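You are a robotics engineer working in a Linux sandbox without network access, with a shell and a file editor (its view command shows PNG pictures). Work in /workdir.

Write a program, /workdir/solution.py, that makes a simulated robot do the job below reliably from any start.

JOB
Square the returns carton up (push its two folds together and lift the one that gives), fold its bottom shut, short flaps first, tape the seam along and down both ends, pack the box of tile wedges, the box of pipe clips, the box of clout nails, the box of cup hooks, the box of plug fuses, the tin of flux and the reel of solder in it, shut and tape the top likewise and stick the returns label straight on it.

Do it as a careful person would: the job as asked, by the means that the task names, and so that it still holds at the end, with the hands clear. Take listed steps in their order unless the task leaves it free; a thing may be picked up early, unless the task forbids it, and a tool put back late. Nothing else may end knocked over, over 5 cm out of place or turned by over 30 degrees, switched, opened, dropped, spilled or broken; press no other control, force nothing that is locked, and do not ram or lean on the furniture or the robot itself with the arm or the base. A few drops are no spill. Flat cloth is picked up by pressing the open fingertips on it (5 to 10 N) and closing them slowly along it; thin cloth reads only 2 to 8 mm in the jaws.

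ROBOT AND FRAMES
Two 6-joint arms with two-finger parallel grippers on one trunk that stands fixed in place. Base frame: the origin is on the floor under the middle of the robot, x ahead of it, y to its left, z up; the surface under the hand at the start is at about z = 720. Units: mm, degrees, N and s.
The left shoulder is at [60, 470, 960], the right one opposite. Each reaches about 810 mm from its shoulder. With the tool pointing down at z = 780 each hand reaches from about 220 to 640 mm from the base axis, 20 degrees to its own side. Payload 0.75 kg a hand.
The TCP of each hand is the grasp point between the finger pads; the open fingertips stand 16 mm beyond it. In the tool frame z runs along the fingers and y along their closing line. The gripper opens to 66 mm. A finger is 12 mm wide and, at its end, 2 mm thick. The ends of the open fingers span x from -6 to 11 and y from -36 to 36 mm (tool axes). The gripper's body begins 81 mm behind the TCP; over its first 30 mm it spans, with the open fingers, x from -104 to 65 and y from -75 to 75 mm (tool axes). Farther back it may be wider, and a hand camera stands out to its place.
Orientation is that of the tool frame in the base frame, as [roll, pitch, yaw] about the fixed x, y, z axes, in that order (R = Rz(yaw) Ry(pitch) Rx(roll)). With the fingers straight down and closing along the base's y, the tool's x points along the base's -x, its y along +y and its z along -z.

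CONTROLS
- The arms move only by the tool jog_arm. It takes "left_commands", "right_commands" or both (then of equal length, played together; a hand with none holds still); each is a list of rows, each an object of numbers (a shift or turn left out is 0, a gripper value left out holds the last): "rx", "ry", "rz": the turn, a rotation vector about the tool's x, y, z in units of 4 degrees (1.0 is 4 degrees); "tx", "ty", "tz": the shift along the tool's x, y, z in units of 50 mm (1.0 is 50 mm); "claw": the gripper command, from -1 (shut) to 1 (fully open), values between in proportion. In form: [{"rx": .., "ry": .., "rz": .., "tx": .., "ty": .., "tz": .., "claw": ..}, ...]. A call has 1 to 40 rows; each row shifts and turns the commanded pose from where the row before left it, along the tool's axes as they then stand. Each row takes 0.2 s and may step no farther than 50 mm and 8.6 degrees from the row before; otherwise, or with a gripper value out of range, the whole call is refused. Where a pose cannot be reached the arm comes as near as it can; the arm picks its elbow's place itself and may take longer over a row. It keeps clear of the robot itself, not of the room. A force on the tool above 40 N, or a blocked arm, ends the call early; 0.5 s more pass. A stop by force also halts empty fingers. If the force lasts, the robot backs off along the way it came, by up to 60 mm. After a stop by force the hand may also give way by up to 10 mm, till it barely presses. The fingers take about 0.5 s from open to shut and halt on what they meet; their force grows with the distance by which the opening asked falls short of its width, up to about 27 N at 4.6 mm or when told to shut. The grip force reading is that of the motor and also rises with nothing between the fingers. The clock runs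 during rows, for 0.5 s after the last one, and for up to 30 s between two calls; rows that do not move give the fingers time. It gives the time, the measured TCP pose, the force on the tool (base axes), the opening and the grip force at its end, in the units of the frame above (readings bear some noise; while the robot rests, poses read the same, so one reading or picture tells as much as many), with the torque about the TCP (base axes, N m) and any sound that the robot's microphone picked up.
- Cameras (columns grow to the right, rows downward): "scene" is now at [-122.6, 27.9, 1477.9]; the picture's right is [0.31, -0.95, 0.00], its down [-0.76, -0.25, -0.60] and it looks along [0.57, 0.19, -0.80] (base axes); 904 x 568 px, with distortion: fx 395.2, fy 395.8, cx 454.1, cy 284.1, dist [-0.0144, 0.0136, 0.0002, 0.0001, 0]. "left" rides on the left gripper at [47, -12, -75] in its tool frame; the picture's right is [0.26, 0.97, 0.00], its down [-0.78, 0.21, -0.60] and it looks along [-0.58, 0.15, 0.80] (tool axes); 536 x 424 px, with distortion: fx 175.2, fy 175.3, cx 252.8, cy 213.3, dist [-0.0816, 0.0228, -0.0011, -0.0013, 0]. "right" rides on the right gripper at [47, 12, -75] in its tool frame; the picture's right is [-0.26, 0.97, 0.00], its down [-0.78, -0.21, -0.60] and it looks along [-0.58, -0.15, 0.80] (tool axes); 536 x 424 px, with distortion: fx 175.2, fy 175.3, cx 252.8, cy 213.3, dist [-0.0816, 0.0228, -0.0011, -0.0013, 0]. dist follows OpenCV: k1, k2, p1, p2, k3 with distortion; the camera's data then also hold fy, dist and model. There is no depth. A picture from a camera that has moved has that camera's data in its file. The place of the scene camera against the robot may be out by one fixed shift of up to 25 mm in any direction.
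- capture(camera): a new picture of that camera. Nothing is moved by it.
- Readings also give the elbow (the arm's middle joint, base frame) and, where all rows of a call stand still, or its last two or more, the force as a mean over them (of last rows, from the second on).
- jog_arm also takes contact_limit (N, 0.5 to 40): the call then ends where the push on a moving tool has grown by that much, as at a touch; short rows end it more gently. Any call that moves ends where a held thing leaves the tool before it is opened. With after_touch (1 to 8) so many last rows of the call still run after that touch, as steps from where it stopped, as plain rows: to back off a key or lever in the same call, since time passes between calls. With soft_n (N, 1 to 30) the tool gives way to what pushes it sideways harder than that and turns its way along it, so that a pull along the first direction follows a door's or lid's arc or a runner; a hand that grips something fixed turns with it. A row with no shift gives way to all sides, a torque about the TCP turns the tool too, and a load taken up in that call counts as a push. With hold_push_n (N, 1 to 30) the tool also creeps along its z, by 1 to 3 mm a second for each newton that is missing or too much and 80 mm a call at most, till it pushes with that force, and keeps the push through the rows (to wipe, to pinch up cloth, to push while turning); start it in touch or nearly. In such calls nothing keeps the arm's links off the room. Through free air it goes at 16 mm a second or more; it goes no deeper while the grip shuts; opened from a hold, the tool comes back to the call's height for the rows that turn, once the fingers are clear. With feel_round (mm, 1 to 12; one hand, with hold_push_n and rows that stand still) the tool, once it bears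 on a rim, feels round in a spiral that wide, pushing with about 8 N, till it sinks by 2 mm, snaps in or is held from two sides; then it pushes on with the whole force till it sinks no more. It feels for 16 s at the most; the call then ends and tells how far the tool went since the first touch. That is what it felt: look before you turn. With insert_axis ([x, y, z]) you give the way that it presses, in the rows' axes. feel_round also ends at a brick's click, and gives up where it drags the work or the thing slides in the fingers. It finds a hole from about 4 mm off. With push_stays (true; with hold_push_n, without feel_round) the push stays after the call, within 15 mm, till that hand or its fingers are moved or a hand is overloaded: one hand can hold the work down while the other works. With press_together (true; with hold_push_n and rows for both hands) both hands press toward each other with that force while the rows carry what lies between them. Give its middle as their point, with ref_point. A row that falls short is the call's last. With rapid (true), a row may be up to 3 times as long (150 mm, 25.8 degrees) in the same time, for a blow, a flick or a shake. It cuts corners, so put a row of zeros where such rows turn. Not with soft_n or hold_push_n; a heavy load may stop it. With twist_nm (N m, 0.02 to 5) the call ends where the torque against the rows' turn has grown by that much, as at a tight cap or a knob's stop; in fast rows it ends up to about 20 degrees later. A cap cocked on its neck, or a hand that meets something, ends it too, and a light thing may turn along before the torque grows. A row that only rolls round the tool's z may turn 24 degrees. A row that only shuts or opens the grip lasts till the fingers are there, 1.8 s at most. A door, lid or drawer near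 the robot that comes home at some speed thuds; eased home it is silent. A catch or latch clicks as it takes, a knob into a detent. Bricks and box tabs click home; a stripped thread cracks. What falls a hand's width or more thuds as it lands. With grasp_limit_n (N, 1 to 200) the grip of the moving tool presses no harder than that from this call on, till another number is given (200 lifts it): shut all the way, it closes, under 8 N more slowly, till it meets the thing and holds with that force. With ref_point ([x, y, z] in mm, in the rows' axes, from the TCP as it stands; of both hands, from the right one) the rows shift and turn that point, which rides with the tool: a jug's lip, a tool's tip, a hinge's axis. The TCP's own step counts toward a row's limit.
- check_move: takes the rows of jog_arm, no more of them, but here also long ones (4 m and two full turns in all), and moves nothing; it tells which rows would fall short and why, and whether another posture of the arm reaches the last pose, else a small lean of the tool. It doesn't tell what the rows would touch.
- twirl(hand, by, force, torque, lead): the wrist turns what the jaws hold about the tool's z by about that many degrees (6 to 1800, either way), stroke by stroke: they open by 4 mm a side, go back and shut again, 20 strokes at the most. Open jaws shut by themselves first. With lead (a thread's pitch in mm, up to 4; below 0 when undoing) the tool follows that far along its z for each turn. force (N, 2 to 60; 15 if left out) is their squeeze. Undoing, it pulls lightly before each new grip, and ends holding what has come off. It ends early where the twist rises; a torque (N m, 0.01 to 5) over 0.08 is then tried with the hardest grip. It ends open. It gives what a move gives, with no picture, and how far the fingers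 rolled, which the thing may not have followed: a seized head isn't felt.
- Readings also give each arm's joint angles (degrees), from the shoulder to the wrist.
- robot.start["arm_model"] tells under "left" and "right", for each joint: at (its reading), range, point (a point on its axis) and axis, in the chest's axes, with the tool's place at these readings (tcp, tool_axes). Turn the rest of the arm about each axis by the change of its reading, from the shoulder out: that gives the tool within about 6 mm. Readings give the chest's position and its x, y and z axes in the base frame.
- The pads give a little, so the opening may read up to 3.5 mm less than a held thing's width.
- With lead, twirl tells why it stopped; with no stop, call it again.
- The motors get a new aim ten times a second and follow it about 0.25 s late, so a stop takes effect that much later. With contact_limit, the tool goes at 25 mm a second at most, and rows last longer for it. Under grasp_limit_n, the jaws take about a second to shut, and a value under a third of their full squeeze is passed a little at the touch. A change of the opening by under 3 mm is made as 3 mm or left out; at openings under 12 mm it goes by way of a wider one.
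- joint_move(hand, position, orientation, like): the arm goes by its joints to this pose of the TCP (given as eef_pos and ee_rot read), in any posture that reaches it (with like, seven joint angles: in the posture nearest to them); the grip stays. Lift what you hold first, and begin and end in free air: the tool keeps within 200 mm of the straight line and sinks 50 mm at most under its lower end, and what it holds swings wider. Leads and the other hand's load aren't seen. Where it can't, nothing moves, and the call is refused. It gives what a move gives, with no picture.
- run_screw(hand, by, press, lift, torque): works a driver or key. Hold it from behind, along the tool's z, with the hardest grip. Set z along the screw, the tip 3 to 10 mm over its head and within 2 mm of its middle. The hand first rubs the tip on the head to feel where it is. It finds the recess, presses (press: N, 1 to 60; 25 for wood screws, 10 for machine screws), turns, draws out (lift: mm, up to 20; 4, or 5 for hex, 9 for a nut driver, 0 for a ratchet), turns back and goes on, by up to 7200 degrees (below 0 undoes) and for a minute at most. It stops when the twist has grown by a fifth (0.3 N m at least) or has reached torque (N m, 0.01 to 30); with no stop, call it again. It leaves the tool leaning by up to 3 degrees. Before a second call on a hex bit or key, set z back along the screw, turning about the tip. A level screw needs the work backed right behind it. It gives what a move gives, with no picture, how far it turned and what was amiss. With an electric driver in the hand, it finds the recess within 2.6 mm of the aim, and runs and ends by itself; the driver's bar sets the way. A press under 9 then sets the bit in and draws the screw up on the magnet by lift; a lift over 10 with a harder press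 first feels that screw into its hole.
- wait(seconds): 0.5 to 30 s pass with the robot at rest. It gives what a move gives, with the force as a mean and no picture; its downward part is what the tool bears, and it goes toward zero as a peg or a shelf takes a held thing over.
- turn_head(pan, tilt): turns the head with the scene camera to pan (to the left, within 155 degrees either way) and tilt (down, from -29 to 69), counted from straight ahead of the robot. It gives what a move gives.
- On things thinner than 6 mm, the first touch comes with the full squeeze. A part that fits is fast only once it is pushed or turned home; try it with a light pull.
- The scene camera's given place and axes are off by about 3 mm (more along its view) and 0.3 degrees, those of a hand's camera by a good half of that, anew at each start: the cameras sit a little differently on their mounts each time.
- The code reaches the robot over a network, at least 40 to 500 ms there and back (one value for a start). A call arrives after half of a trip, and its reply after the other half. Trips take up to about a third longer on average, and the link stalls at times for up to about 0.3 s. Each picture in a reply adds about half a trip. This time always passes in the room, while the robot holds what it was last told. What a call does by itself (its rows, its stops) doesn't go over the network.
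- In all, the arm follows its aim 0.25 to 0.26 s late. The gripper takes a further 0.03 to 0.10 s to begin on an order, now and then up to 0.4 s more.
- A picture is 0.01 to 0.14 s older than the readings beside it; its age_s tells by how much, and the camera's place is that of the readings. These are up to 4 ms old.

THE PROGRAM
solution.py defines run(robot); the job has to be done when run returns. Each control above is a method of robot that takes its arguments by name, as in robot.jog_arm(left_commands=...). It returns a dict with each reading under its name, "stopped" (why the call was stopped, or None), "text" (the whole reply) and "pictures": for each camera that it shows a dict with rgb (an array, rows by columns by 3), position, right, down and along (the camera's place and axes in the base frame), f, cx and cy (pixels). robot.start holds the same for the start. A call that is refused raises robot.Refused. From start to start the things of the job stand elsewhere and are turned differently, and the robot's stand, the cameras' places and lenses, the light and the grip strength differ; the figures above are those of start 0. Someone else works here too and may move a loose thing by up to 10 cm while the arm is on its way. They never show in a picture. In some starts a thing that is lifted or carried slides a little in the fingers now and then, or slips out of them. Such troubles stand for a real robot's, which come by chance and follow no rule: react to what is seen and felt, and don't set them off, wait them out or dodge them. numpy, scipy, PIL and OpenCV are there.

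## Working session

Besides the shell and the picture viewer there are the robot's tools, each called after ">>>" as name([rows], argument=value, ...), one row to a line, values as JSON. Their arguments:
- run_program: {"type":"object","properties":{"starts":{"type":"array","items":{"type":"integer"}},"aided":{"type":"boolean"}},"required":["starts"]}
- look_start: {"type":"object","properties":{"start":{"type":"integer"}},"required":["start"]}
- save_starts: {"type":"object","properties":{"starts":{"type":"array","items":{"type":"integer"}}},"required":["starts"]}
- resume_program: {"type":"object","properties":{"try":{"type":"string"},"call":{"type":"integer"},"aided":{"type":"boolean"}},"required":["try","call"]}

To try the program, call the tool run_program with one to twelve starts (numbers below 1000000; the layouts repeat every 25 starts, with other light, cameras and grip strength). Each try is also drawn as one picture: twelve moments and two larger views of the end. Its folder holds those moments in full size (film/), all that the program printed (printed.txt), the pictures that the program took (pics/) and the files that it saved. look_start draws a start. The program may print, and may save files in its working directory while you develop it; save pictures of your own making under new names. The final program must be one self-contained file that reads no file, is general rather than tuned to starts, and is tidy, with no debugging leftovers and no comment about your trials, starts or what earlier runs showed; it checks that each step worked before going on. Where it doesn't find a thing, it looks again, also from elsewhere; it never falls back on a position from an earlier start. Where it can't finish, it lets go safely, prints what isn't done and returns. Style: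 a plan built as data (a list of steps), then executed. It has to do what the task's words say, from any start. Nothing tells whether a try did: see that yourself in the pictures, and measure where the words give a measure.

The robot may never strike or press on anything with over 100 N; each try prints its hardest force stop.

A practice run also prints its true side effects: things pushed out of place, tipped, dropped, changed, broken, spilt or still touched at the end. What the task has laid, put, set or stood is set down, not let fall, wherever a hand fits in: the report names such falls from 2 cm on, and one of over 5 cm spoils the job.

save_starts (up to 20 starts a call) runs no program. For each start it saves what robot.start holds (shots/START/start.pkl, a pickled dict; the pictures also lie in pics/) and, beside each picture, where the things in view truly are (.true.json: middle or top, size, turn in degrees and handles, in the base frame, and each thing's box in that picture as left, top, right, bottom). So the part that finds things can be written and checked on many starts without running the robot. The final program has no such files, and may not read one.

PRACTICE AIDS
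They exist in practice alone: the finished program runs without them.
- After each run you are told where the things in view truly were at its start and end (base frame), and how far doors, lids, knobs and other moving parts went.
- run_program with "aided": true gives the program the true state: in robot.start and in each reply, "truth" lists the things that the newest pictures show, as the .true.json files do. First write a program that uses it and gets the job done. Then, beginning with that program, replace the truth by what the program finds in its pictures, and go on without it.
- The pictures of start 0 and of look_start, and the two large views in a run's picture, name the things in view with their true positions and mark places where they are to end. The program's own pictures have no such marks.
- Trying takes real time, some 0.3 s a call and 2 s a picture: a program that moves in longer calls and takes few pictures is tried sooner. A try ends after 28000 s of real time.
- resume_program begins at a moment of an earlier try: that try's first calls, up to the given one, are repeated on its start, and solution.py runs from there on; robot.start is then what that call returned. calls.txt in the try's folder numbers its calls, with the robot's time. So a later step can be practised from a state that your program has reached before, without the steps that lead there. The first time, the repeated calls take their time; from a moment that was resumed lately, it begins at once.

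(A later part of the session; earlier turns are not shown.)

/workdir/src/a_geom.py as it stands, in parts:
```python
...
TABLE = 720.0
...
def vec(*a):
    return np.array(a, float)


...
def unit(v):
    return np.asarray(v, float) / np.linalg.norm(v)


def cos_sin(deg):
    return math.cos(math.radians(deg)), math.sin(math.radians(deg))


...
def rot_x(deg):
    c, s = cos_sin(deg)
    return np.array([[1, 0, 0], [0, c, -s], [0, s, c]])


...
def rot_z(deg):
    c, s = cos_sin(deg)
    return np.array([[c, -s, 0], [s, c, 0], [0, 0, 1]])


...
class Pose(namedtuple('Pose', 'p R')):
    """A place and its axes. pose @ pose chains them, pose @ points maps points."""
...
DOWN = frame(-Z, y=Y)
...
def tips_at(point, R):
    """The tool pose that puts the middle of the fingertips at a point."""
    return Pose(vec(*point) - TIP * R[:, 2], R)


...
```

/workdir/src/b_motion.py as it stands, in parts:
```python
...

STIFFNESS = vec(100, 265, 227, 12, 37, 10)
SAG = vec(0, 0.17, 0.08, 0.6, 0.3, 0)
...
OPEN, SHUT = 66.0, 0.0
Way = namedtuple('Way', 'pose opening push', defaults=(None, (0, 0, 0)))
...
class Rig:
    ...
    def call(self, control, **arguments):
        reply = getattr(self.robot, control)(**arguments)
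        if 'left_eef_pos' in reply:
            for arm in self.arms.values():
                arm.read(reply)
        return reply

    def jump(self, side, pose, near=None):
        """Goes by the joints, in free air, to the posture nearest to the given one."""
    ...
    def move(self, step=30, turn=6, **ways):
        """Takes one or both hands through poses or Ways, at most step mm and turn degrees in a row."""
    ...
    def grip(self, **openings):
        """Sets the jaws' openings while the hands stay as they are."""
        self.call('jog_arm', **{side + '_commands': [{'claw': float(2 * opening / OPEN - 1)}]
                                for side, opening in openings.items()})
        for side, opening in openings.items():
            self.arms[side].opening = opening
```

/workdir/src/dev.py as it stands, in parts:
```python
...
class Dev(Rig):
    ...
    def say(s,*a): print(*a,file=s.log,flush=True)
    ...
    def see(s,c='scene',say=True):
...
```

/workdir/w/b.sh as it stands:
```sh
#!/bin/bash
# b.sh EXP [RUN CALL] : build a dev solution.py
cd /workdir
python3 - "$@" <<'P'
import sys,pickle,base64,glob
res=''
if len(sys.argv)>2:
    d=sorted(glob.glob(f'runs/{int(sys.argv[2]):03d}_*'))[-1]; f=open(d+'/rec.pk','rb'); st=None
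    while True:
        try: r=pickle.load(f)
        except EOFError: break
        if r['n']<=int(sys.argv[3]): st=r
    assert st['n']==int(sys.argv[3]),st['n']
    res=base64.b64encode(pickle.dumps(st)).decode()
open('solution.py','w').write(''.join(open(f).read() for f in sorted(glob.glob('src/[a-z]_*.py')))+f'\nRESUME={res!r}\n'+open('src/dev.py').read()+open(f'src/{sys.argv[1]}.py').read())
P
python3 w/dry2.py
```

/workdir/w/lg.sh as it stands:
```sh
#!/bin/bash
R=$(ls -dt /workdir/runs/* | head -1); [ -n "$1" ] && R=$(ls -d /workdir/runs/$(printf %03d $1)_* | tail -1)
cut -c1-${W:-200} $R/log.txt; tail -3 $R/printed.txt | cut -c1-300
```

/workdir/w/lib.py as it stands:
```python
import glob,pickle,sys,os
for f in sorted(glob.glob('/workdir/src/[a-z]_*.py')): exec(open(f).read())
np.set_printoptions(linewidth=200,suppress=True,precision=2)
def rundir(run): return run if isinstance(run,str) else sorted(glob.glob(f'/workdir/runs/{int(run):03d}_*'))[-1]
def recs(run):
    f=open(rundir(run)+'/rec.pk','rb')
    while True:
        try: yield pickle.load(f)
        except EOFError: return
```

```bash
cd /workdir; sed -i 's/STIFFNESS = vec(100, 265, 227, 12, 37, 10)/STIFFNESS = vec(75, 265, 227, 80, 150, 12)/; s/^SAG = .*/SAG = vec(0, 0.17, 0.09, 0.8, 0.4, 0)/; s/^FRICTION = .*/FRICTION = vec(0.16, 0.2, 0.06, 0.25, 0.2, 0.22)/' src/b_motion.py; cat src/e2.py src/e3.py; W=130 sed 's/| q.*//' runs/010_start7/log.txt | grep -v " cap " | cut -c1-110 | sed -n '8,42p'
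```

```text
def run(robot):
    b=Bot(robot)
    b.jm('left',(300,450,1000),DOWN); b.jm('right',(300,-450,1000),DOWN)
    b.call('turn_head',pan=-10,tilt=50)
    RL=frame((0,-0.5,-1),y=(0,1,-1)); RR=frame((0,0.2,-1),y=(0,1,0))
    tip=lambda p,R: V(*p)-R[:,2]*16
    b.play({'left':b.path('left',[(tip((390,65,800),RL),RL)],claw=-1),'right':b.path('right',[(tip((393,-385,850),RR),RR)],claw=-1)})
    b.go('left',tip((393,60,740),RL),step=8); b.go('right',tip((393,-380,740),RR),step=8)
    b.by('left',(0,0,-30),step=3,contact_limit=4); b.by('right',(0,0,-30),step=3,contact_limit=4)
    b.by('left',(0,0,3)); b.by('right',(0,0,4))
    b.see()
    def both(dl,dr,n=5,**k): return b.play({h:b.line(b.cmd[h],(b.cmd[h][0]+V(*d),b.cmd[h][1]),n=n) for h,d in(('left',dl),('right',dr))},'both',**k)
    for i in range(4):
        both((-4,-11,0),(-2,11,0))
    both((0,0,0),(0,3,22)); both((-5,-10,0),(-2,10,0)); b.see()
    both((4,8,0),(2,-5,15)); b.see()
    both((10,22,3),(2,-15,15)); b.see()
    FR=V(392,-195,724)
    def to(th,back=0):
        t=np.radians(th); return b.go('right',tip(FR+V(0,-np.cos(t),np.sin(t))*170+V(0,-3-back,-8),RR),step=6)
    for th in (25,35,45,55,65): to(th); b.see()
    RL2=frame((0,-1,-1),y=(0,1,-1)); b.go('left',tip((390,50,745),RL2),RL2,step=4,turn=3); b.see()
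    for th in (75,90): to(th); b.see()
    for th in (80,70,60,50): to(th,5); b.see()
def cs(a): return np.cos(np.radians(a)),np.sin(np.radians(a))
def run(robot):
    b=Bot(robot); b.see()
    tip=lambda p,R: V(*p)-R[:,2]*16
    RL=frame((0,-0.9,-1),x=(0,-1,1))
    def state():
        c=V(*b.T['returns carton']['centre']); th=180-b.T['returns carton back wall']['now']; return V(c[0],c[1]-120,724),th
    def P(FR,t,push=4,press=0,d=None):
        pit=max(45,t/2); c,s=cs(pit); R=frame((0,c,-s),y=(0,s,c)); c2,s2=cs(t)
        d=d or 33/cs(t/2)[1]
        low=FR+V(0,-c2,s2)*(170-d)+V(0,-s2,-c2)*(4-push)
        return low+R[:,1]*33-R[:,2]*16-V(0,0,press),R
    for top in (125,150):
        FR,th=state()
        b.go('left',tip(FR+V(3,255,80),RL),RL,claw=1); b.go('left',tip(FR+V(3,248,12),RL),step=8)
        p,R=P(FR,th,d=18); b.go('right',p+V(0,-50,70),R,claw=1); b.go('right',p+V(0,-40,-5),R,step=10); b.go('right',p,step=10)
        b.play({'right':b.path('right',[P(FR,t,8,0,18) for t in np.arange(th,101,4)],step=12)},'arc'); b.see()
        b.go('right',*P(FR,100,8,14),step=4); b.see()
        b.go('left',tip(FR+V(3,300,50),RL)); b.go('left',tip(FR+V(-50,500,250),RL))
        b.play({'right':b.path('right',[P(FR,t,8,14) for t in np.arange(100,top+1,4)],step=12)},'over'); b.see()
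        b.play({'right':b.path('right',[P(FR,t,4,4) for t in np.arange(top,top-70,-4)],step=12)},'back'); b.see()
        b.by('right',(0,-60,50),step=8); b.see()
      STOP row 6 (left hand): touch; cmd on line
8 go R 392,-384,737 e -1,-1,11 F -1,0,6 w 0 
      STOP row 9 (right hand): touch; cmd on line
9 go L 389,72,738 e -4,5,-3 F 2,-2,0 w 0 
10 go R 389,-384,737 e -4,-1,-4 F 2,0,-3 w 0 
    C [390.0, -75.0, 722.0] y-90.0 t0 lbf=0 lw=2 bbf=0 bw=178 ltf=0 gun [424.0, -523.0, 749.0] y5.0 t0 h[[332.
12 both L 384,64,740 e -5,8,0 F -3,2,1 w 0 
12 both R 387,-373,737 e -4,-1,-4 F 0,0,-2 w 0 
13 both L 386,57,740 e 1,12,0 F -3,7,2 w 0 
13 both R 387,-370,738 e -2,-9,-3 F 1,-3,-2 w 0 
14 both L 391,55,740 e 10,21,0 F -7,18,9 w 0 
14 both R 387,-371,737 e 0,-21,-4 F 0,-13,2 w 0 
15 both L 395,54,740 e 18,31,0 F -9,25,12 w 0 
15 both R 387,-372,737 e 2,-33,-3 F -1,-18,1 w 0 
16 both L 396,54,740 e 19,31,0 F -6,22,12 w 0 
16 both R 387,-370,755 e 2,-34,-8 F 0,-19,-2 w 0 
17 both L 399,53,740 e 27,40,0 F -9,28,17 w 0 
17 both R 387,-370,755 e 4,-44,-8 F -1,-24,0 w 0 
    C [400.0, -75.0, 722.0] y-92.0 t0 fbf=0 lbf=0 lw=8 bw=172 ltf=0 rbf=-0
19 both L 399,53,740 e 23,32,0 F -1,20,11 w 0 
19 both R 387,-368,769 e 2,-36,-8 F -2,-20,0 w 0 
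    C [401.0, -76.0, 722.0] y-92.0 t0 fbf=0 lbf=0 lw=13 bw=167 ltf=0 rbf=-0
21 both L 396,57,740 e 10,14,-3 F 5,1,3 w 0 
21 both R 385,-360,787 e -2,-14,-5 F 1,-6,-3 w 0 
    C [397.0, -73.0, 723.0] y-92.0 t1 fbf=0 lbf=0 lw=18 bw=162 ltf=0 rbf=-0
23 go R 386,-361,797 e -6,-5,-7 F 0,-2,-4 w 0 
    C [397.0, -72.0, 730.0] y-91.0 t4 fbf=0 lbf=0 lw=12 bw=168 ltf=0 rbf=-0
25 go R 390,-355,822 e -2,-15,-7 F 0,-7,-2 w 0 
    C [398.0, -71.0, 739.0] y-91.0 t8 fbf=0 lbf=0 lw=11 bw=169 ltf=0 rbf=-0
27 go R 389,-333,845 e -3,-11,-7 F 0,-5,-3 w 0 
    C [397.0, -74.0, 725.0] y-90.0 t2 fbf=0 lbf=0 lw=36 bw=144 ltf=0 rbf=-0
29 go R 392,-310,864 e 0,-11,-7 F 1,-5,-1 w 0 
    C [396.0, -75.0, 722.0] y-90.0 t0 lbf=0 lw=50 bbf=0 bw=130 ltf=0 rbf=-0
31 go R 394,-285,883 e 2,-12,-3 F -2,-7,4 w 0 
    C [397.0, -75.0, 722.0] y-89.0 t0 lbf=0 lw=61 bbf=0 bw=119 ltf=0 rbf=-0
```

```bash
cd /workdir; cat > src/e8.py <<'E'
def carton(b):
    t=b.T['returns carton']; return Pose(vec(*t['centre'][:2],TABLE),rot_z(t['yaw']+90))
def experiment(b):
    b.jump('left',Pose(vec(330,350,950),DOWN)); b.jump('right',Pose(vec(330,-450,950),DOWN))
    b.call('turn_head',pan=-10,tilt=50); b.grip(left=SHUT,right=SHUT); b.see()
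    def L(K,lean,gap,z,F=0,down=2): return Way(tips_at(K@(0,120+2+gap,z),K.R@rot_x(-22-lean)@DOWN),None,K.R@vec(0,-F,-down))
    def Rr(K,over,th,gap,z=0,F=0):
        c,s=cos_sin(th); P=vec(0,-120-170*c-4*s-2-gap,3.5+170*s-7+z); d=unit(vec(0,120,3)-P)
        return Way(tips_at(K@P,K.R@rot_x(22-over)@DOWN),None,K.R@d*F)
    K=carton(b); b.move(left=L(K,2,15,60),right=Rr(K,10,2,15,60))
    for lean,over,F in((2,12,20),(2,5,20),(6,5,20),(6,12,20),(10,5,20),(-2,5,20),(2,0,20),(2,8,12),(2,8,20)):
        K=carton(b); b.say('trial',lean,over,F)
        b.move(step=10,left=[L(K,lean,12,15),L(K,lean,12,0)],right=[Rr(K,over,2,12,15),Rr(K,over,2,12)])
        b.move(step=5,left=[L(K,lean,0,0),L(K,lean,0,0,F)],right=[Rr(K,over,2,0),Rr(K,over,2,0,0,F)])
        b.move(step=4,left=[L(K,lean,0,0,F)],right=[Rr(K,over,9,0,0,F)]); b.see()
        if (lean,over,F)==(2,8,20): break
        b.move(step=4,left=[L(K,lean,0,0,4),L(K,lean,15,5)],right=[Rr(K,over,2,0,3,4),Rr(K,over,2,15,5)]); b.see()
    for ths in((15,20,25,30),(40,50,60),(70,80,90)):
        b.move(step=10,turn=3,left=[L(K,lean+max(0,t-40)*.4,0,0,max(5,3/cos_sin(t)[1])) for t in ths],right=[Rr(K,over,t,0,-4,max(5,3/cos_sin(t)[1])) for t in ths]); b.see()
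    for hold in(0,10,30):
        if hold:
            b.move(step=10,right=[Rr(K,over,t,0,-4,5) for t in range(20,91,10)]); b.call('wait',seconds=hold); b.see()
        b.move(step=10,right=[Rr(K,over,t,3,-4,0) for t in range(80,19,-10)]); b.see(); b.call('wait',seconds=5); b.see()
E
w/b.sh e8
```

```text
1 jump L 330,350,955 e 0,0,5 r1 F 0,0,-1 w66
2 jump R 330,-450,954 e 0,0,4 r1 F 0,1,0 w66
4 grip L 330,350,955 e 0,0,5 r1 F 0,0,-1 w66 R 330,-450,954 e 0,0,4 r1 F 0,1,0 w66
   [5s]
Traceback (most recent call last):
  File "<string>", line 398, in run
  File "<string>", line 409, in experiment
  File "<string>", line 401, in carton
KeyError: 'returns carton'

   [6s]
```

>>> run_program(starts=[7], aided=true)

```text
start 7: the program ran to its end; ended at 186 s after 82 calls; force stops 0; side effects: returns is still touched; returns right is still touched; returns left is still touched; returns back is still touched; returns wedges is still touched; picture: runs/020_start7/film.png
truly, at the start (base frame, mm): returns carton middle [390.0, -75.0, 722.0], turned -90.0 degrees; box of tile wedges middle [391.0, 173.0, 738.0], turned -16.0 degrees; returns carton inside top [345.0, -75.0, 808.0], turned -90.0 degrees; box of pipe clips middle [247.0, 144.0, 737.0], turned -10.0 degrees; box of clout nails middle [556.0, 247.0, 736.0], turned 45.0 degrees; box of cup hooks middle [244.0, 295.0, 734.0], turned -54.0 degrees; box of plug fuses middle [572.0, -89.0, 731.0], turned -177.0 degrees; tin of flux middle [621.0, 72.0, 737.0], turned -66.0 degrees; reel of solder middle [452.0, 312.0, 734.0], turned -78.0 degrees; returns label middle [615.0, -395.0, 795.0], turned -90.0 degrees; returns carton front bottom flap middle [296.0, -75.0, 722.0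], turned to 0.0 degrees (shut 90.0, open 0.0); returns carton left bottom flap middle [300.0, -40.0, 729.0], turned to 0.0 degrees (shut 90.0, open 0.0); returns carton left wall middle [390.0, -40.0, 729.0], turned to 2.0 degrees (shut 90.0, open 0.0); returns carton back bottom flap middle [296.0, -245.0, 732.0], turned to 0.0 degrees (shut 90.0, open 0.0); returns carton back wall middle [390.0, -245.0, 732.0], turned to 178.0 degrees (shut 90.0, open 0.0); returns carton left top flap middle [480.0, -40.0, 729.0], turned to 0.0 degrees (shut 90.0, open 0.0)
truly, at the end (base frame, mm): returns carton middle [393.0, -90.0, 734.0], turned -87.0 degrees; box of tile wedges middle [397.0, 165.0, 738.0], turned -15.0 degrees; returns carton inside top [349.0, -101.0, 820.0], turned -87.0 degrees; box of pipe clips middle [247.0, 144.0, 737.0], turned -10.0 degrees; box of clout nails middle [556.0, 247.0, 736.0], turned 45.0 degrees; box of cup hooks middle [244.0, 295.0, 734.0], turned -54.0 degrees; box of plug fuses middle [572.0, -89.0, 731.0], turned -177.0 degrees; tin of flux middle [621.0, 72.0, 737.0], turned -66.0 degrees; reel of solder middle [452.0, 312.0, 734.0], turned -78.0 degrees; returns label middle [615.0, -395.0, 795.0], turned -90.0 degrees; returns carton left wall middle [391.0, -51.0, 778.0], turned to 24.8 degrees (shut 90.0, open 0.0); returns carton right wall middle [403.0, -291.0, 749.0], turned to 24.8 degrees (shut 90.0, open 0.0); returns carton left top flap middle [481.0, -47.0, 778.0], turned to -0.0 degrees (shut 90.0, open 0.0); returns carton back wall middle [401.0, -251.0, 793.0], turned to 155.2 degrees (shut 90.0, open 0.0); returns carton left bottom flap middle [301.0, -55.0, 778.0], turned to 0.0 degrees (shut 90.0, open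 0.0); returns carton right bottom flap middle [313.0, -295.0, 749.0], turned to 0.1 degrees (shut 90.0, open 0.0)
truly, parts that move: returns carton front bottom flap turns from 90 (shut) to 0 (open) degrees: 0 at the start, 0 to 0 on the way, 0 at the end; returns carton left bottom flap turns from 90 (shut) to 0 (open) degrees: 0 at the start, 0 to 0 on the way, 0 at the end; returns carton left wall turns from 90 (shut) to 0 (open) degrees: 2 at the start, 2 to 104.2 on the way, 24.8 at the end; returns carton back bottom flap turns from 90 (shut) to 0 (open) degrees: 0 at the start, 0 to 0 on the way, 0 at the end; returns carton back wall turns from 90 (shut) to 0 (open) degrees: 178 at the start, 75.8 to 178 on the way, 155.2 at the end; returns carton left top flap turns from 90 (shut) to 0 (open) degrees: 0 at the start, 0 to 0 on the way, -0 at the end; returns carton back top flap turns from 90 (shut) to 0 (open) degrees: 0 at the start, 0 to 0 on the way, 0 at the end; returns carton front top flap turns from 90 (shut) to 0 (open) degrees: 0 at the start, 0 to 0.4 on the way, 0.4 at the end
```

```bash
cd /workdir; w/lg.sh | sed -E 's/ (bbf|btf|fbf|ftf|lbf|ltf|rbf|rtf)=-?0//g; s/ w0//g; s/ r[01] / /g' | awk '/^trial/{printf "\n%s ",$0; k=0; next} {k++} (NR<62 && (k==1||k==2||k==5||k==6)){next} {print}'
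```

```text
4 grip L 329,349,949 e -1,-1,-1 F 2,-1,-1 R 330,-450,949 e 0,0,-1 F 3,-1,-1
   [5s] C 390,-75,722 y-90 t0 bw=178

trial 2 12 20 9  L 390,57,731 e 0,3,-4 F 0,20,0 R 392,-370,759 e 2,-1,1 F 1,-20,-1
   [10s] C 391,-75,722 y-90 t0 bw=171 lw=9

trial 2 5 20 15  L 391,57,732 e 0,2,-3 F -2,21,0 R 391,-371,758 e 0,-2,0 F 2,-18,-2
   [16s] C 392,-74,722 y-90 t0 bw=171 lw=9

trial 6 5 20 21  L 391,57,732 e 0,1,-2 F -2,22,0 R 391,-371,759 e 0,-2,0 F 2,-19,-3
   [22s] C 393,-75,722 y-89 t0 bw=170 lw=10

trial 6 12 20 27  L 389,57,732 e 0,2,-2 F -2,23,1 R 398,-370,758 e 2,-2,-1 F 3,-20,-1
   [28s] C 392,-75,722 y-89 t0 bw=171 lw=9

trial 10 5 20 33  L 389,57,731 e -1,1,-3 F -2,22,2 R 398,-372,759 e 1,-2,0 F 3,-18,-2
   [34s] C 394,-76,722 y-89 t0 bw=170 lw=10

trial -2 5 20 39  L 390,54,733 e -1,2,-2 F -2,22,1 R 399,-373,759 e 1,-2,1 F 2,-20,-1
   [40s] C 394,-77,722 y-88 t0 bw=170 lw=10

trial 2 0 20 45  L 387,53,732 e -2,1,-3 F -2,20,0 R 406,-375,759 e 3,-2,1 F 3,-18,-2
   [46s] C 392,-78,722 y-88 t0 bw=170 lw=10

trial 2 8 12 51  L 386,54,731 e 0,2,-3 F -1,14,2 R 402,-375,757 e 0,-3,-1 F 2,-11,-4
   [52s] C 392,-78,728 y-88 t3 bw=178 lw=2

trial 2 8 20 55  L 380,66,731 e -4,2,-4 F -2,3,1 R 407,-384,737 e 0,1,-1 F -1,0,2
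56  L 384,54,732 e 0,2,-3 F -4,23,1 R 407,-374,737 e 1,-2,-1 F -1,-21,0
57  L 385,53,732 e 0,2,-3 F -4,21,1 R 410,-373,760 e 3,-2,1 F 5,-18,-2
   [58s] C 392,-78,722 y-87 t0 bw=170 lw=10
59  L 384,53,731 e -1,1,-3 F -3,10,1 R 407,-358,811 e 2,-6,-2 F 0,-9,-1
   [60s] C 391,-80,722 y-87 t0 bw=152 lw=28
61  L 383,55,729 e -1,2,-4 F 3,5,-2 R 406,-294,880 e 4,-3,4 F 1,-6,5
   [62s] C 391,-80,722 y-87 t0 bw=120 lw=60
63  L 392,47,752 e 8,-9,20 r2 F -7,11,30 R 399,-202,903 e 1,4,5 F -1,-3,7
   [64s] C 393,-91,735 y-90 t7 bw=77 lw=103 rw=103
65  R 410,-378,786 e 4,-11,-1 F 0,-6,4
   [66s] C 397,-89,734 y-88 t6 bw=156 lw=24
   [68s] C 397,-89,734 y-88 t6 bw=156 lw=24
69  R 401,-201,904 e 3,5,6 F 0,-3,10
   [71s] C 394,-92,736 y-88 t7 bw=76 lw=104 rw=104
72  R 409,-379,785 e 3,-12,-1 F 3,-7,4
   [73s] C 395,-90,734 y-88 t6 bw=156 lw=24
   [75s] C 395,-90,734 y-88 t6 bw=156 lw=24
76  R 401,-202,904 e 3,4,6 F 0,-4,10
   [78s] C 392,-93,736 y-88 t7 bw=76 lw=104 rw=104
79  R 410,-379,787 e 4,-12,1 F 2,-6,4
   [80s] C 393,-90,734 y-87 t6 bw=155 lw=25
   [82s] C 393,-90,734 y-87 t6 bw=155 lw=25
```

```bash
cd /workdir
cat > src/e8.py <<'E'
def carton(b):
    t=b.T['returns carton']; return Pose(vec(*t['centre'][:2],TABLE),rot_z(t['yaw']+90))
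def L(K,lean,gap,z,F=0,down=2): return Way(tips_at(K@(0,120+2+gap,z),K.R@rot_x(-22-lean)@DOWN),None,K.R@vec(0,-F,-down))
def Rr(K,over,th,gap=0,F=0,slope=None,lap=10):
    c,s=cos_sin(th); C=vec(0,-120-170*c-3.5*s,3.5+170*s+3.5*cos_sin(min(90,over*3))[1]*(th>60)); d=unit(vec(0,120,3)-C)
    if slope is not None: d=vec(0,cos_sin(slope)[0],-cos_sin(slope)[1])
    oc,os_=cos_sin(over); n=vec(0,oc,-os_); t=vec(0,-os_,-oc)
    return Way(tips_at(K@(C+t*lap-n*(gap+2)),K.R@rot_x(22-over)@DOWN),None,K.R@d*F)
def experiment(b):
    b.jump('left',Pose(vec(330,350,950),DOWN)); b.jump('right',Pose(vec(330,-450,950),DOWN))
    b.call('turn_head',pan=-10,tilt=50); b.grip(left=SHUT,right=SHUT); b.see()
    b.T.setdefault('returns carton',dict(centre=[390,-75,722],yaw=-90,seen=0))
    K=carton(b); b.move(left=L(K,5,15,60),right=Rr(K,8,20,25))
    b.move(step=10,left=[L(K,5,12,15),L(K,5,12,2)],right=[Rr(K,8,6,12),Rr(K,8,2,12,lap=7)])
    b.move(step=5,left=[L(K,5,0,1),L(K,5,0,1,22)],right=[Rr(K,8,2,lap=7),Rr(K,8,2,0,22,lap=7)])
    b.move(step=4,left=[L(K,5,0,1,22)],right=[Rr(K,8,9,0,22)]); b.see()
    f=lambda t:max(5,3/cos_sin(t)[1])
    ths=(15,20,25,30,40,50,60,70,76)
    b.move(step=10,turn=3,left=[L(K,5,0,1+max(0,t-30)*.15,f(t),0) for t in ths],right=[Rr(K,np.interp(t,(30,76),(8,30)),t,0,f(t),lap=12) for t in ths]); b.see()
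    K=carton(b); first=True
    for top,hold in((90,0),(90,25),(105,0),(120,0),(132,0),(132,0)):
        P=lambda t,F=6,gap=0:Rr(K,np.interp(t,(76,90,135),(30,38,48)),t,gap,F,np.interp(t,(76,100,135),(52,62,75)),12)
        b.say('top',top,hold)
        if first:
            b.move(step=6,right=P(76)); b.move(step=10,left=[L(K,5,25,40,0,0),L(K,5,60,120,0,0)]); b.move(left=Pose(vec(330,350,950),DOWN)); b.see(); first=False; th=76
        else:
            K=carton(b); th=180-b.T.get('returns carton back wall',{'now':105})['now']
            if th<65:
                b.move(left=L(K,5,30,100,0,0)); b.move(step=10,left=[L(K,5,12,20,0,0),L(K,5,1,7,0,0)],right=[Rr(K,20,th,40),Rr(K,20,th,0,0,lap=12)])
                ths=np.linspace(th,76,6); b.move(step=10,left=[L(K,5,1,7,4,0)],right=[Rr(K,np.interp(t,(30,76),(20,30)),t,0,4,lap=12) for t in ths])
                b.move(step=6,right=P(76)); b.move(step=10,left=[L(K,5,25,40,0,0),L(K,5,60,120,0,0)]); b.move(left=Pose(vec(330,350,950),DOWN)); th=76
            else: b.move(step=10,right=[P(th,0,30),P(th,0,0),P(th)])
        b.move(step=10,right=[P(t) for t in np.linspace(th,top,8)]); b.see()
        if hold: b.call('wait',seconds=hold); b.see()
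        b.move(step=10,right=[P(t,3) for t in np.linspace(top,85,6)]+[Rr(K,25,t,8) for t in (75,60,45,30)]+[Rr(K,25,30,45)]) if top<125 else b.move(step=10,right=[P(t,3) for t in np.linspace(top,95,6)]+[P(85,0,8),P(70,0,15),P(65,0,45)])
        b.see(); b.call('wait',seconds=3); b.see()
E
w/b.sh e8
```

```text
dry ok
```

>>> run_program(starts=[7], aided=true)

```text
start 7: the program ran to its end; ended at 189 s after 67 calls; force stops 0; side effects: none; picture: runs/021_start7/film.png
truly, at the start (base frame, mm): returns carton middle [390.0, -75.0, 722.0], turned -90.0 degrees; box of tile wedges middle [391.0, 173.0, 738.0], turned -16.0 degrees; returns carton inside top [345.0, -75.0, 808.0], turned -90.0 degrees; box of pipe clips middle [247.0, 144.0, 737.0], turned -10.0 degrees; box of clout nails middle [556.0, 247.0, 736.0], turned 45.0 degrees; box of cup hooks middle [244.0, 295.0, 734.0], turned -54.0 degrees; box of plug fuses middle [572.0, -89.0, 731.0], turned -177.0 degrees; tin of flux middle [621.0, 72.0, 737.0], turned -66.0 degrees; reel of solder middle [452.0, 312.0, 734.0], turned -78.0 degrees; returns label middle [615.0, -395.0, 795.0], turned -90.0 degrees; returns carton front bottom flap middle [296.0, -75.0, 722.0], turned to 0.0 degrees (shut 90.0, open 0.0); returns carton left bottom flap middle [300.0, -40.0, 729.0], turned to 0.0 degrees (shut 90.0, open 0.0); returns carton left wall middle [390.0, -40.0, 729.0], turned to 2.0 degrees (shut 90.0, open 0.0); returns carton back bottom flap middle [296.0, -245.0, 732.0], turned to 0.0 degrees (shut 90.0, open 0.0); returns carton back wall middle [390.0, -245.0, 732.0], turned to 178.0 degrees (shut 90.0, open 0.0); returns carton left top flap middle [480.0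, -40.0, 729.0], turned to 0.0 degrees (shut 90.0, open 0.0)
truly, at the end (base frame, mm): returns carton middle [399.0, -8.0, 722.0], turned -88.0 degrees; box of tile wedges middle [391.0, 173.0, 738.0], turned -16.0 degrees; returns carton inside top [354.0, -10.0, 808.0], turned -88.0 degrees; box of pipe clips middle [247.0, 144.0, 737.0], turned -10.0 degrees; box of clout nails middle [556.0, 247.0, 736.0], turned 45.0 degrees; box of cup hooks middle [244.0, 295.0, 734.0], turned -54.0 degrees; box of plug fuses middle [572.0, -89.0, 731.0], turned -177.0 degrees; tin of flux middle [621.0, 72.0, 737.0], turned -66.0 degrees; reel of solder middle [452.0, 312.0, 734.0], turned -78.0 degrees; returns label middle [615.0, -395.0, 795.0], turned -90.0 degrees; returns carton back wall middle [406.0, -169.0, 780.0], turned to 161.3 degrees (shut 90.0, open 0.0); returns carton back top flap middle [499.0, -165.0, 780.0], turned to 0.0 degrees (shut 90.0, open 0.0); returns carton back bottom flap middle [312.0, -173.0, 780.0], turned to 0.0 degrees (shut 90.0, open 0.0); returns carton right bottom flap middle [318.0, -213.0, 749.0], turned to -0.0 degrees (shut 90.0, open 0.0); returns carton left wall middle [397.0, 32.0, 753.0], turned to 18.7 degrees (shut 90.0, open 0.0); returns carton front top flap middle [493.0, -4.0, 722.0], turned to 0.6 degrees (shut 90.0, open 0.0)
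truly, parts that move: returns carton front bottom flap turns from 90 (shut) to 0 (open) degrees: 0 at the start, 0 to 0.3 on the way, 0.3 at the end; returns carton left bottom flap turns from 90 (shut) to 0 (open) degrees: 0 at the start, 0 to 0.1 on the way, 0.1 at the end; returns carton left wall turns from 90 (shut) to 0 (open) degrees: 2 at the start, 2 to 78.8 on the way, 18.7 at the end; returns carton back bottom flap turns from 90 (shut) to 0 (open) degrees: 0 at the start, 0 to 0 on the way, 0 at the end; returns carton back wall turns from 90 (shut) to 0 (open) degrees: 178 at the start, 101.2 to 178 on the way, 161.3 at the end; returns carton left top flap turns from 90 (shut) to 0 (open) degrees: 0 at the start, 0 to 0.1 on the way, 0.1 at the end; returns carton back top flap turns from 90 (shut) to 0 (open) degrees: 0 at the start, 0 to 0 on the way, 0 at the end; returns carton front top flap turns from 90 (shut) to 0 (open) degrees: 0 at the start, 0 to 0.6 on the way, 0.6 at the end
```

```bash
cd /workdir; cat > w/lg.sh <<'E'
#!/bin/bash
R=$(ls -dt /workdir/runs/* | head -1); [ -n "$1" ] && R=$(ls -d /workdir/runs/$(printf %03d $1)_* | tail -1)
sed -E 's/ (bbf|btf|fbf|ftf|lbf|ltf|rbf|rtf)=-?[01]\b//g; s/ w0//g; s/ r[01] / /g; s/ t0//; s/  +/ /g' $R/log.txt | cut -c1-${W:-200}; tail -3 $R/printed.txt | cut -c1-300
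E
w/lg.sh | grep -v "^[0-9]* L [^R]*$"
```

```text
1 jump L 329,350,950 e -1,0,0 F 3,-1,0 w66
2 jump R 329,-450,949 e -1,0,-1 F 3,0,0 w66
4 grip L 329,351,950 e -1,1,0 F 2,0,0 R 329,-450,950 e -1,0,0 F 2,0,0
 [5s] C 390,-75,722 y-90 bw=178
6 L 389,70,793 e -1,1,-1 F -2,3,2 R 389,-388,791 e -1,0,0 F -2,0,2
7 L 389,67,734 e -1,1,-2 F -1,3,2 R 390,-384,740 e 0,0,0 F -3,0,2
8 L 390,56,732 e 0,2,-3 F -3,25,4 R 391,-372,739 e 1,-1,1 F -3,-22,4
9 L 390,56,732 e 0,1,-3 F -2,22,1 R 391,-372,755 e 1,-1,-1 F 1,-21,-2
 [10s] C 391,-76,722 y-90 bw=173 lw=7
11 L 391,55,742 e 1,1,-1 F 1,3,-4 R 392,-244,900 e 2,1,1 F -2,-4,5
 [12s] C 391,-79,727 y-90 t3 bw=101 lw=79 rw=79
top 90 0
13 R 392,-247,899 e 1,2,1 F 1,-1,8
 [16s] C 401,-38,722 y-86 bw=163 lw=17
17 R 385,-202,900 e -6,5,-4 F -3,-3,0
 [18s] C 401,-38,722 y-86 bw=163 lw=17
19 R 391,-394,836 e 0,0,1 F 4,1,-2
 [20s] C 401,-38,722 y-86 bw=163
 [22s] C 401,-38,722 y-86 bw=163
top 90 25
24 L 392,92,741 e 0,0,-1 F -2,2,2 R 420,-327,778 e -1,1,-1 F -3,-2,2
25 L 389,83,743 e -3,-8,1 F -1,1,1 R 408,-200,898 e -5,8,0 F -3,-3,-1
26 R 409,-199,898 e -4,9,-1 F 1,0,1
29 R 403,-160,900 e -7,6,-4 F -4,-3,0
 [30s] C 400,-29,722 y-86 bw=162 lw=18
 [32s] C 400,-29,722 y-86 bw=162 lw=18
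33 R 423,-354,836 e 0,-2,1 F 4,0,-3
 [34s] C 400,-29,722 y-86 bw=162
 [36s] C 400,-29,722 y-86 bw=162
top 105 0
38 L 392,101,740 e 1,0,-1 F -2,2,2 R 420,-318,781 e 0,0,0 F -3,-1,0
39 L 389,92,742 e -2,-9,1 F 0,1,1 R 405,-190,897 e -7,8,-1 F -3,-4,0
40 R 406,-190,898 e -6,9,0 F -2,-2,1
43 R 400,-108,894 e -6,4,-5 F -4,-5,0
 [44s] C 400,-22,722 y-87 bw=162 lw=18
45 R 422,-345,836 e 0,-2,1 F 4,2,-2
 [46s] C 400,-22,722 y-87 bw=162
 [48s] C 400,-22,722 y-87 bw=162
top 120 0
50 L 394,108,741 e 1,-1,0 F -2,2,2 R 414,-310,783 e -1,1,2 F -3,-1,3
51 L 389,99,743 e -4,-9,1 F -1,0,2 R 403,-184,897 e -6,7,-1 F -4,-3,0
52 R 403,-184,897 e -5,7,-2 F -2,-1,1
55 R 396,-60,873 e -6,4,-9 r2 F -4,-6,0
 [56s] C 399,-15,722 y-87 bw=162 lw=18
57 R 416,-339,836 e -1,-2,1 F 4,1,-2
 [58s] C 399,-15,722 y-87 bw=162
 [60s] C 399,-15,722 y-87 bw=162
top 132 0
62 L 394,115,740 e 1,0,-1 F -3,2,2 R 412,-304,782 e -2,0,2 F -2,-3,2
63 L 390,107,742 e -2,-9,1 F -1,1,2 R 402,-176,898 e -6,8,0 F -3,-2,0
64 R 402,-177,896 e -6,8,-3 F -3,-2,0
 TROUBLE the right hand cannot reach [401. -53. 880.]
66 R 402,-176,896 e -6,8,-3 F -2,-1,0
^^^^^^^^^^^^^^^^^
 File "solution.py", line 316, in move
 rows = self.trace(ways, step, turn)
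 File "solution.py", line 299, in trace
 new = {side: self.arms[side].solve(last[side].pose.toward(w.pose, f), joints[side])
 ~~~~~~~~~~~~~~~~~~~~~^^^^^^^^^^^^^^^^^^^^^^^^^^^^^^^^^^^^^^^^^^^^^^^^^
 File "solution.py", line 241, in solve
 raise OutOfReach(f'the {self.side} hand cannot reach {pose.p.round()}')
<run_path>.OutOfReach: the right hand cannot reach [401. -53. 880.]

 [67s] C 399,-8,722 y-88 bw=161 lw=19
```

```bash
cd /workdir; ls; ls src w runs
```

```text
pics
runs
shots
solution.py
src
start0
w
runs:
003_start7
004_start7
005_start7
006_start7
007_start7
008_start7
009_start7
010_start7
011_start7
012_start7
013_start7
014_start7
015_start7
016_start7
017_start7
018_start12
018_start7
019_start7
020_start7
021_start7

src:
a_geom.py
b_motion.py
dev.py
e1.py
e2.py
e3.py
e4.py
e5.py
e6.py
e7.py
e8.py
kin.py
mot0.py

w:
all0.jpg
all18.jpg
all9.jpg
b.sh
ba.py
boxfit.py
cm.py
dry
dry.py
dry2.py
feat.py
jfit.py
kp.py
lg.sh
lib.py
m.jpg
mont.py
trail.py
vis.py
```

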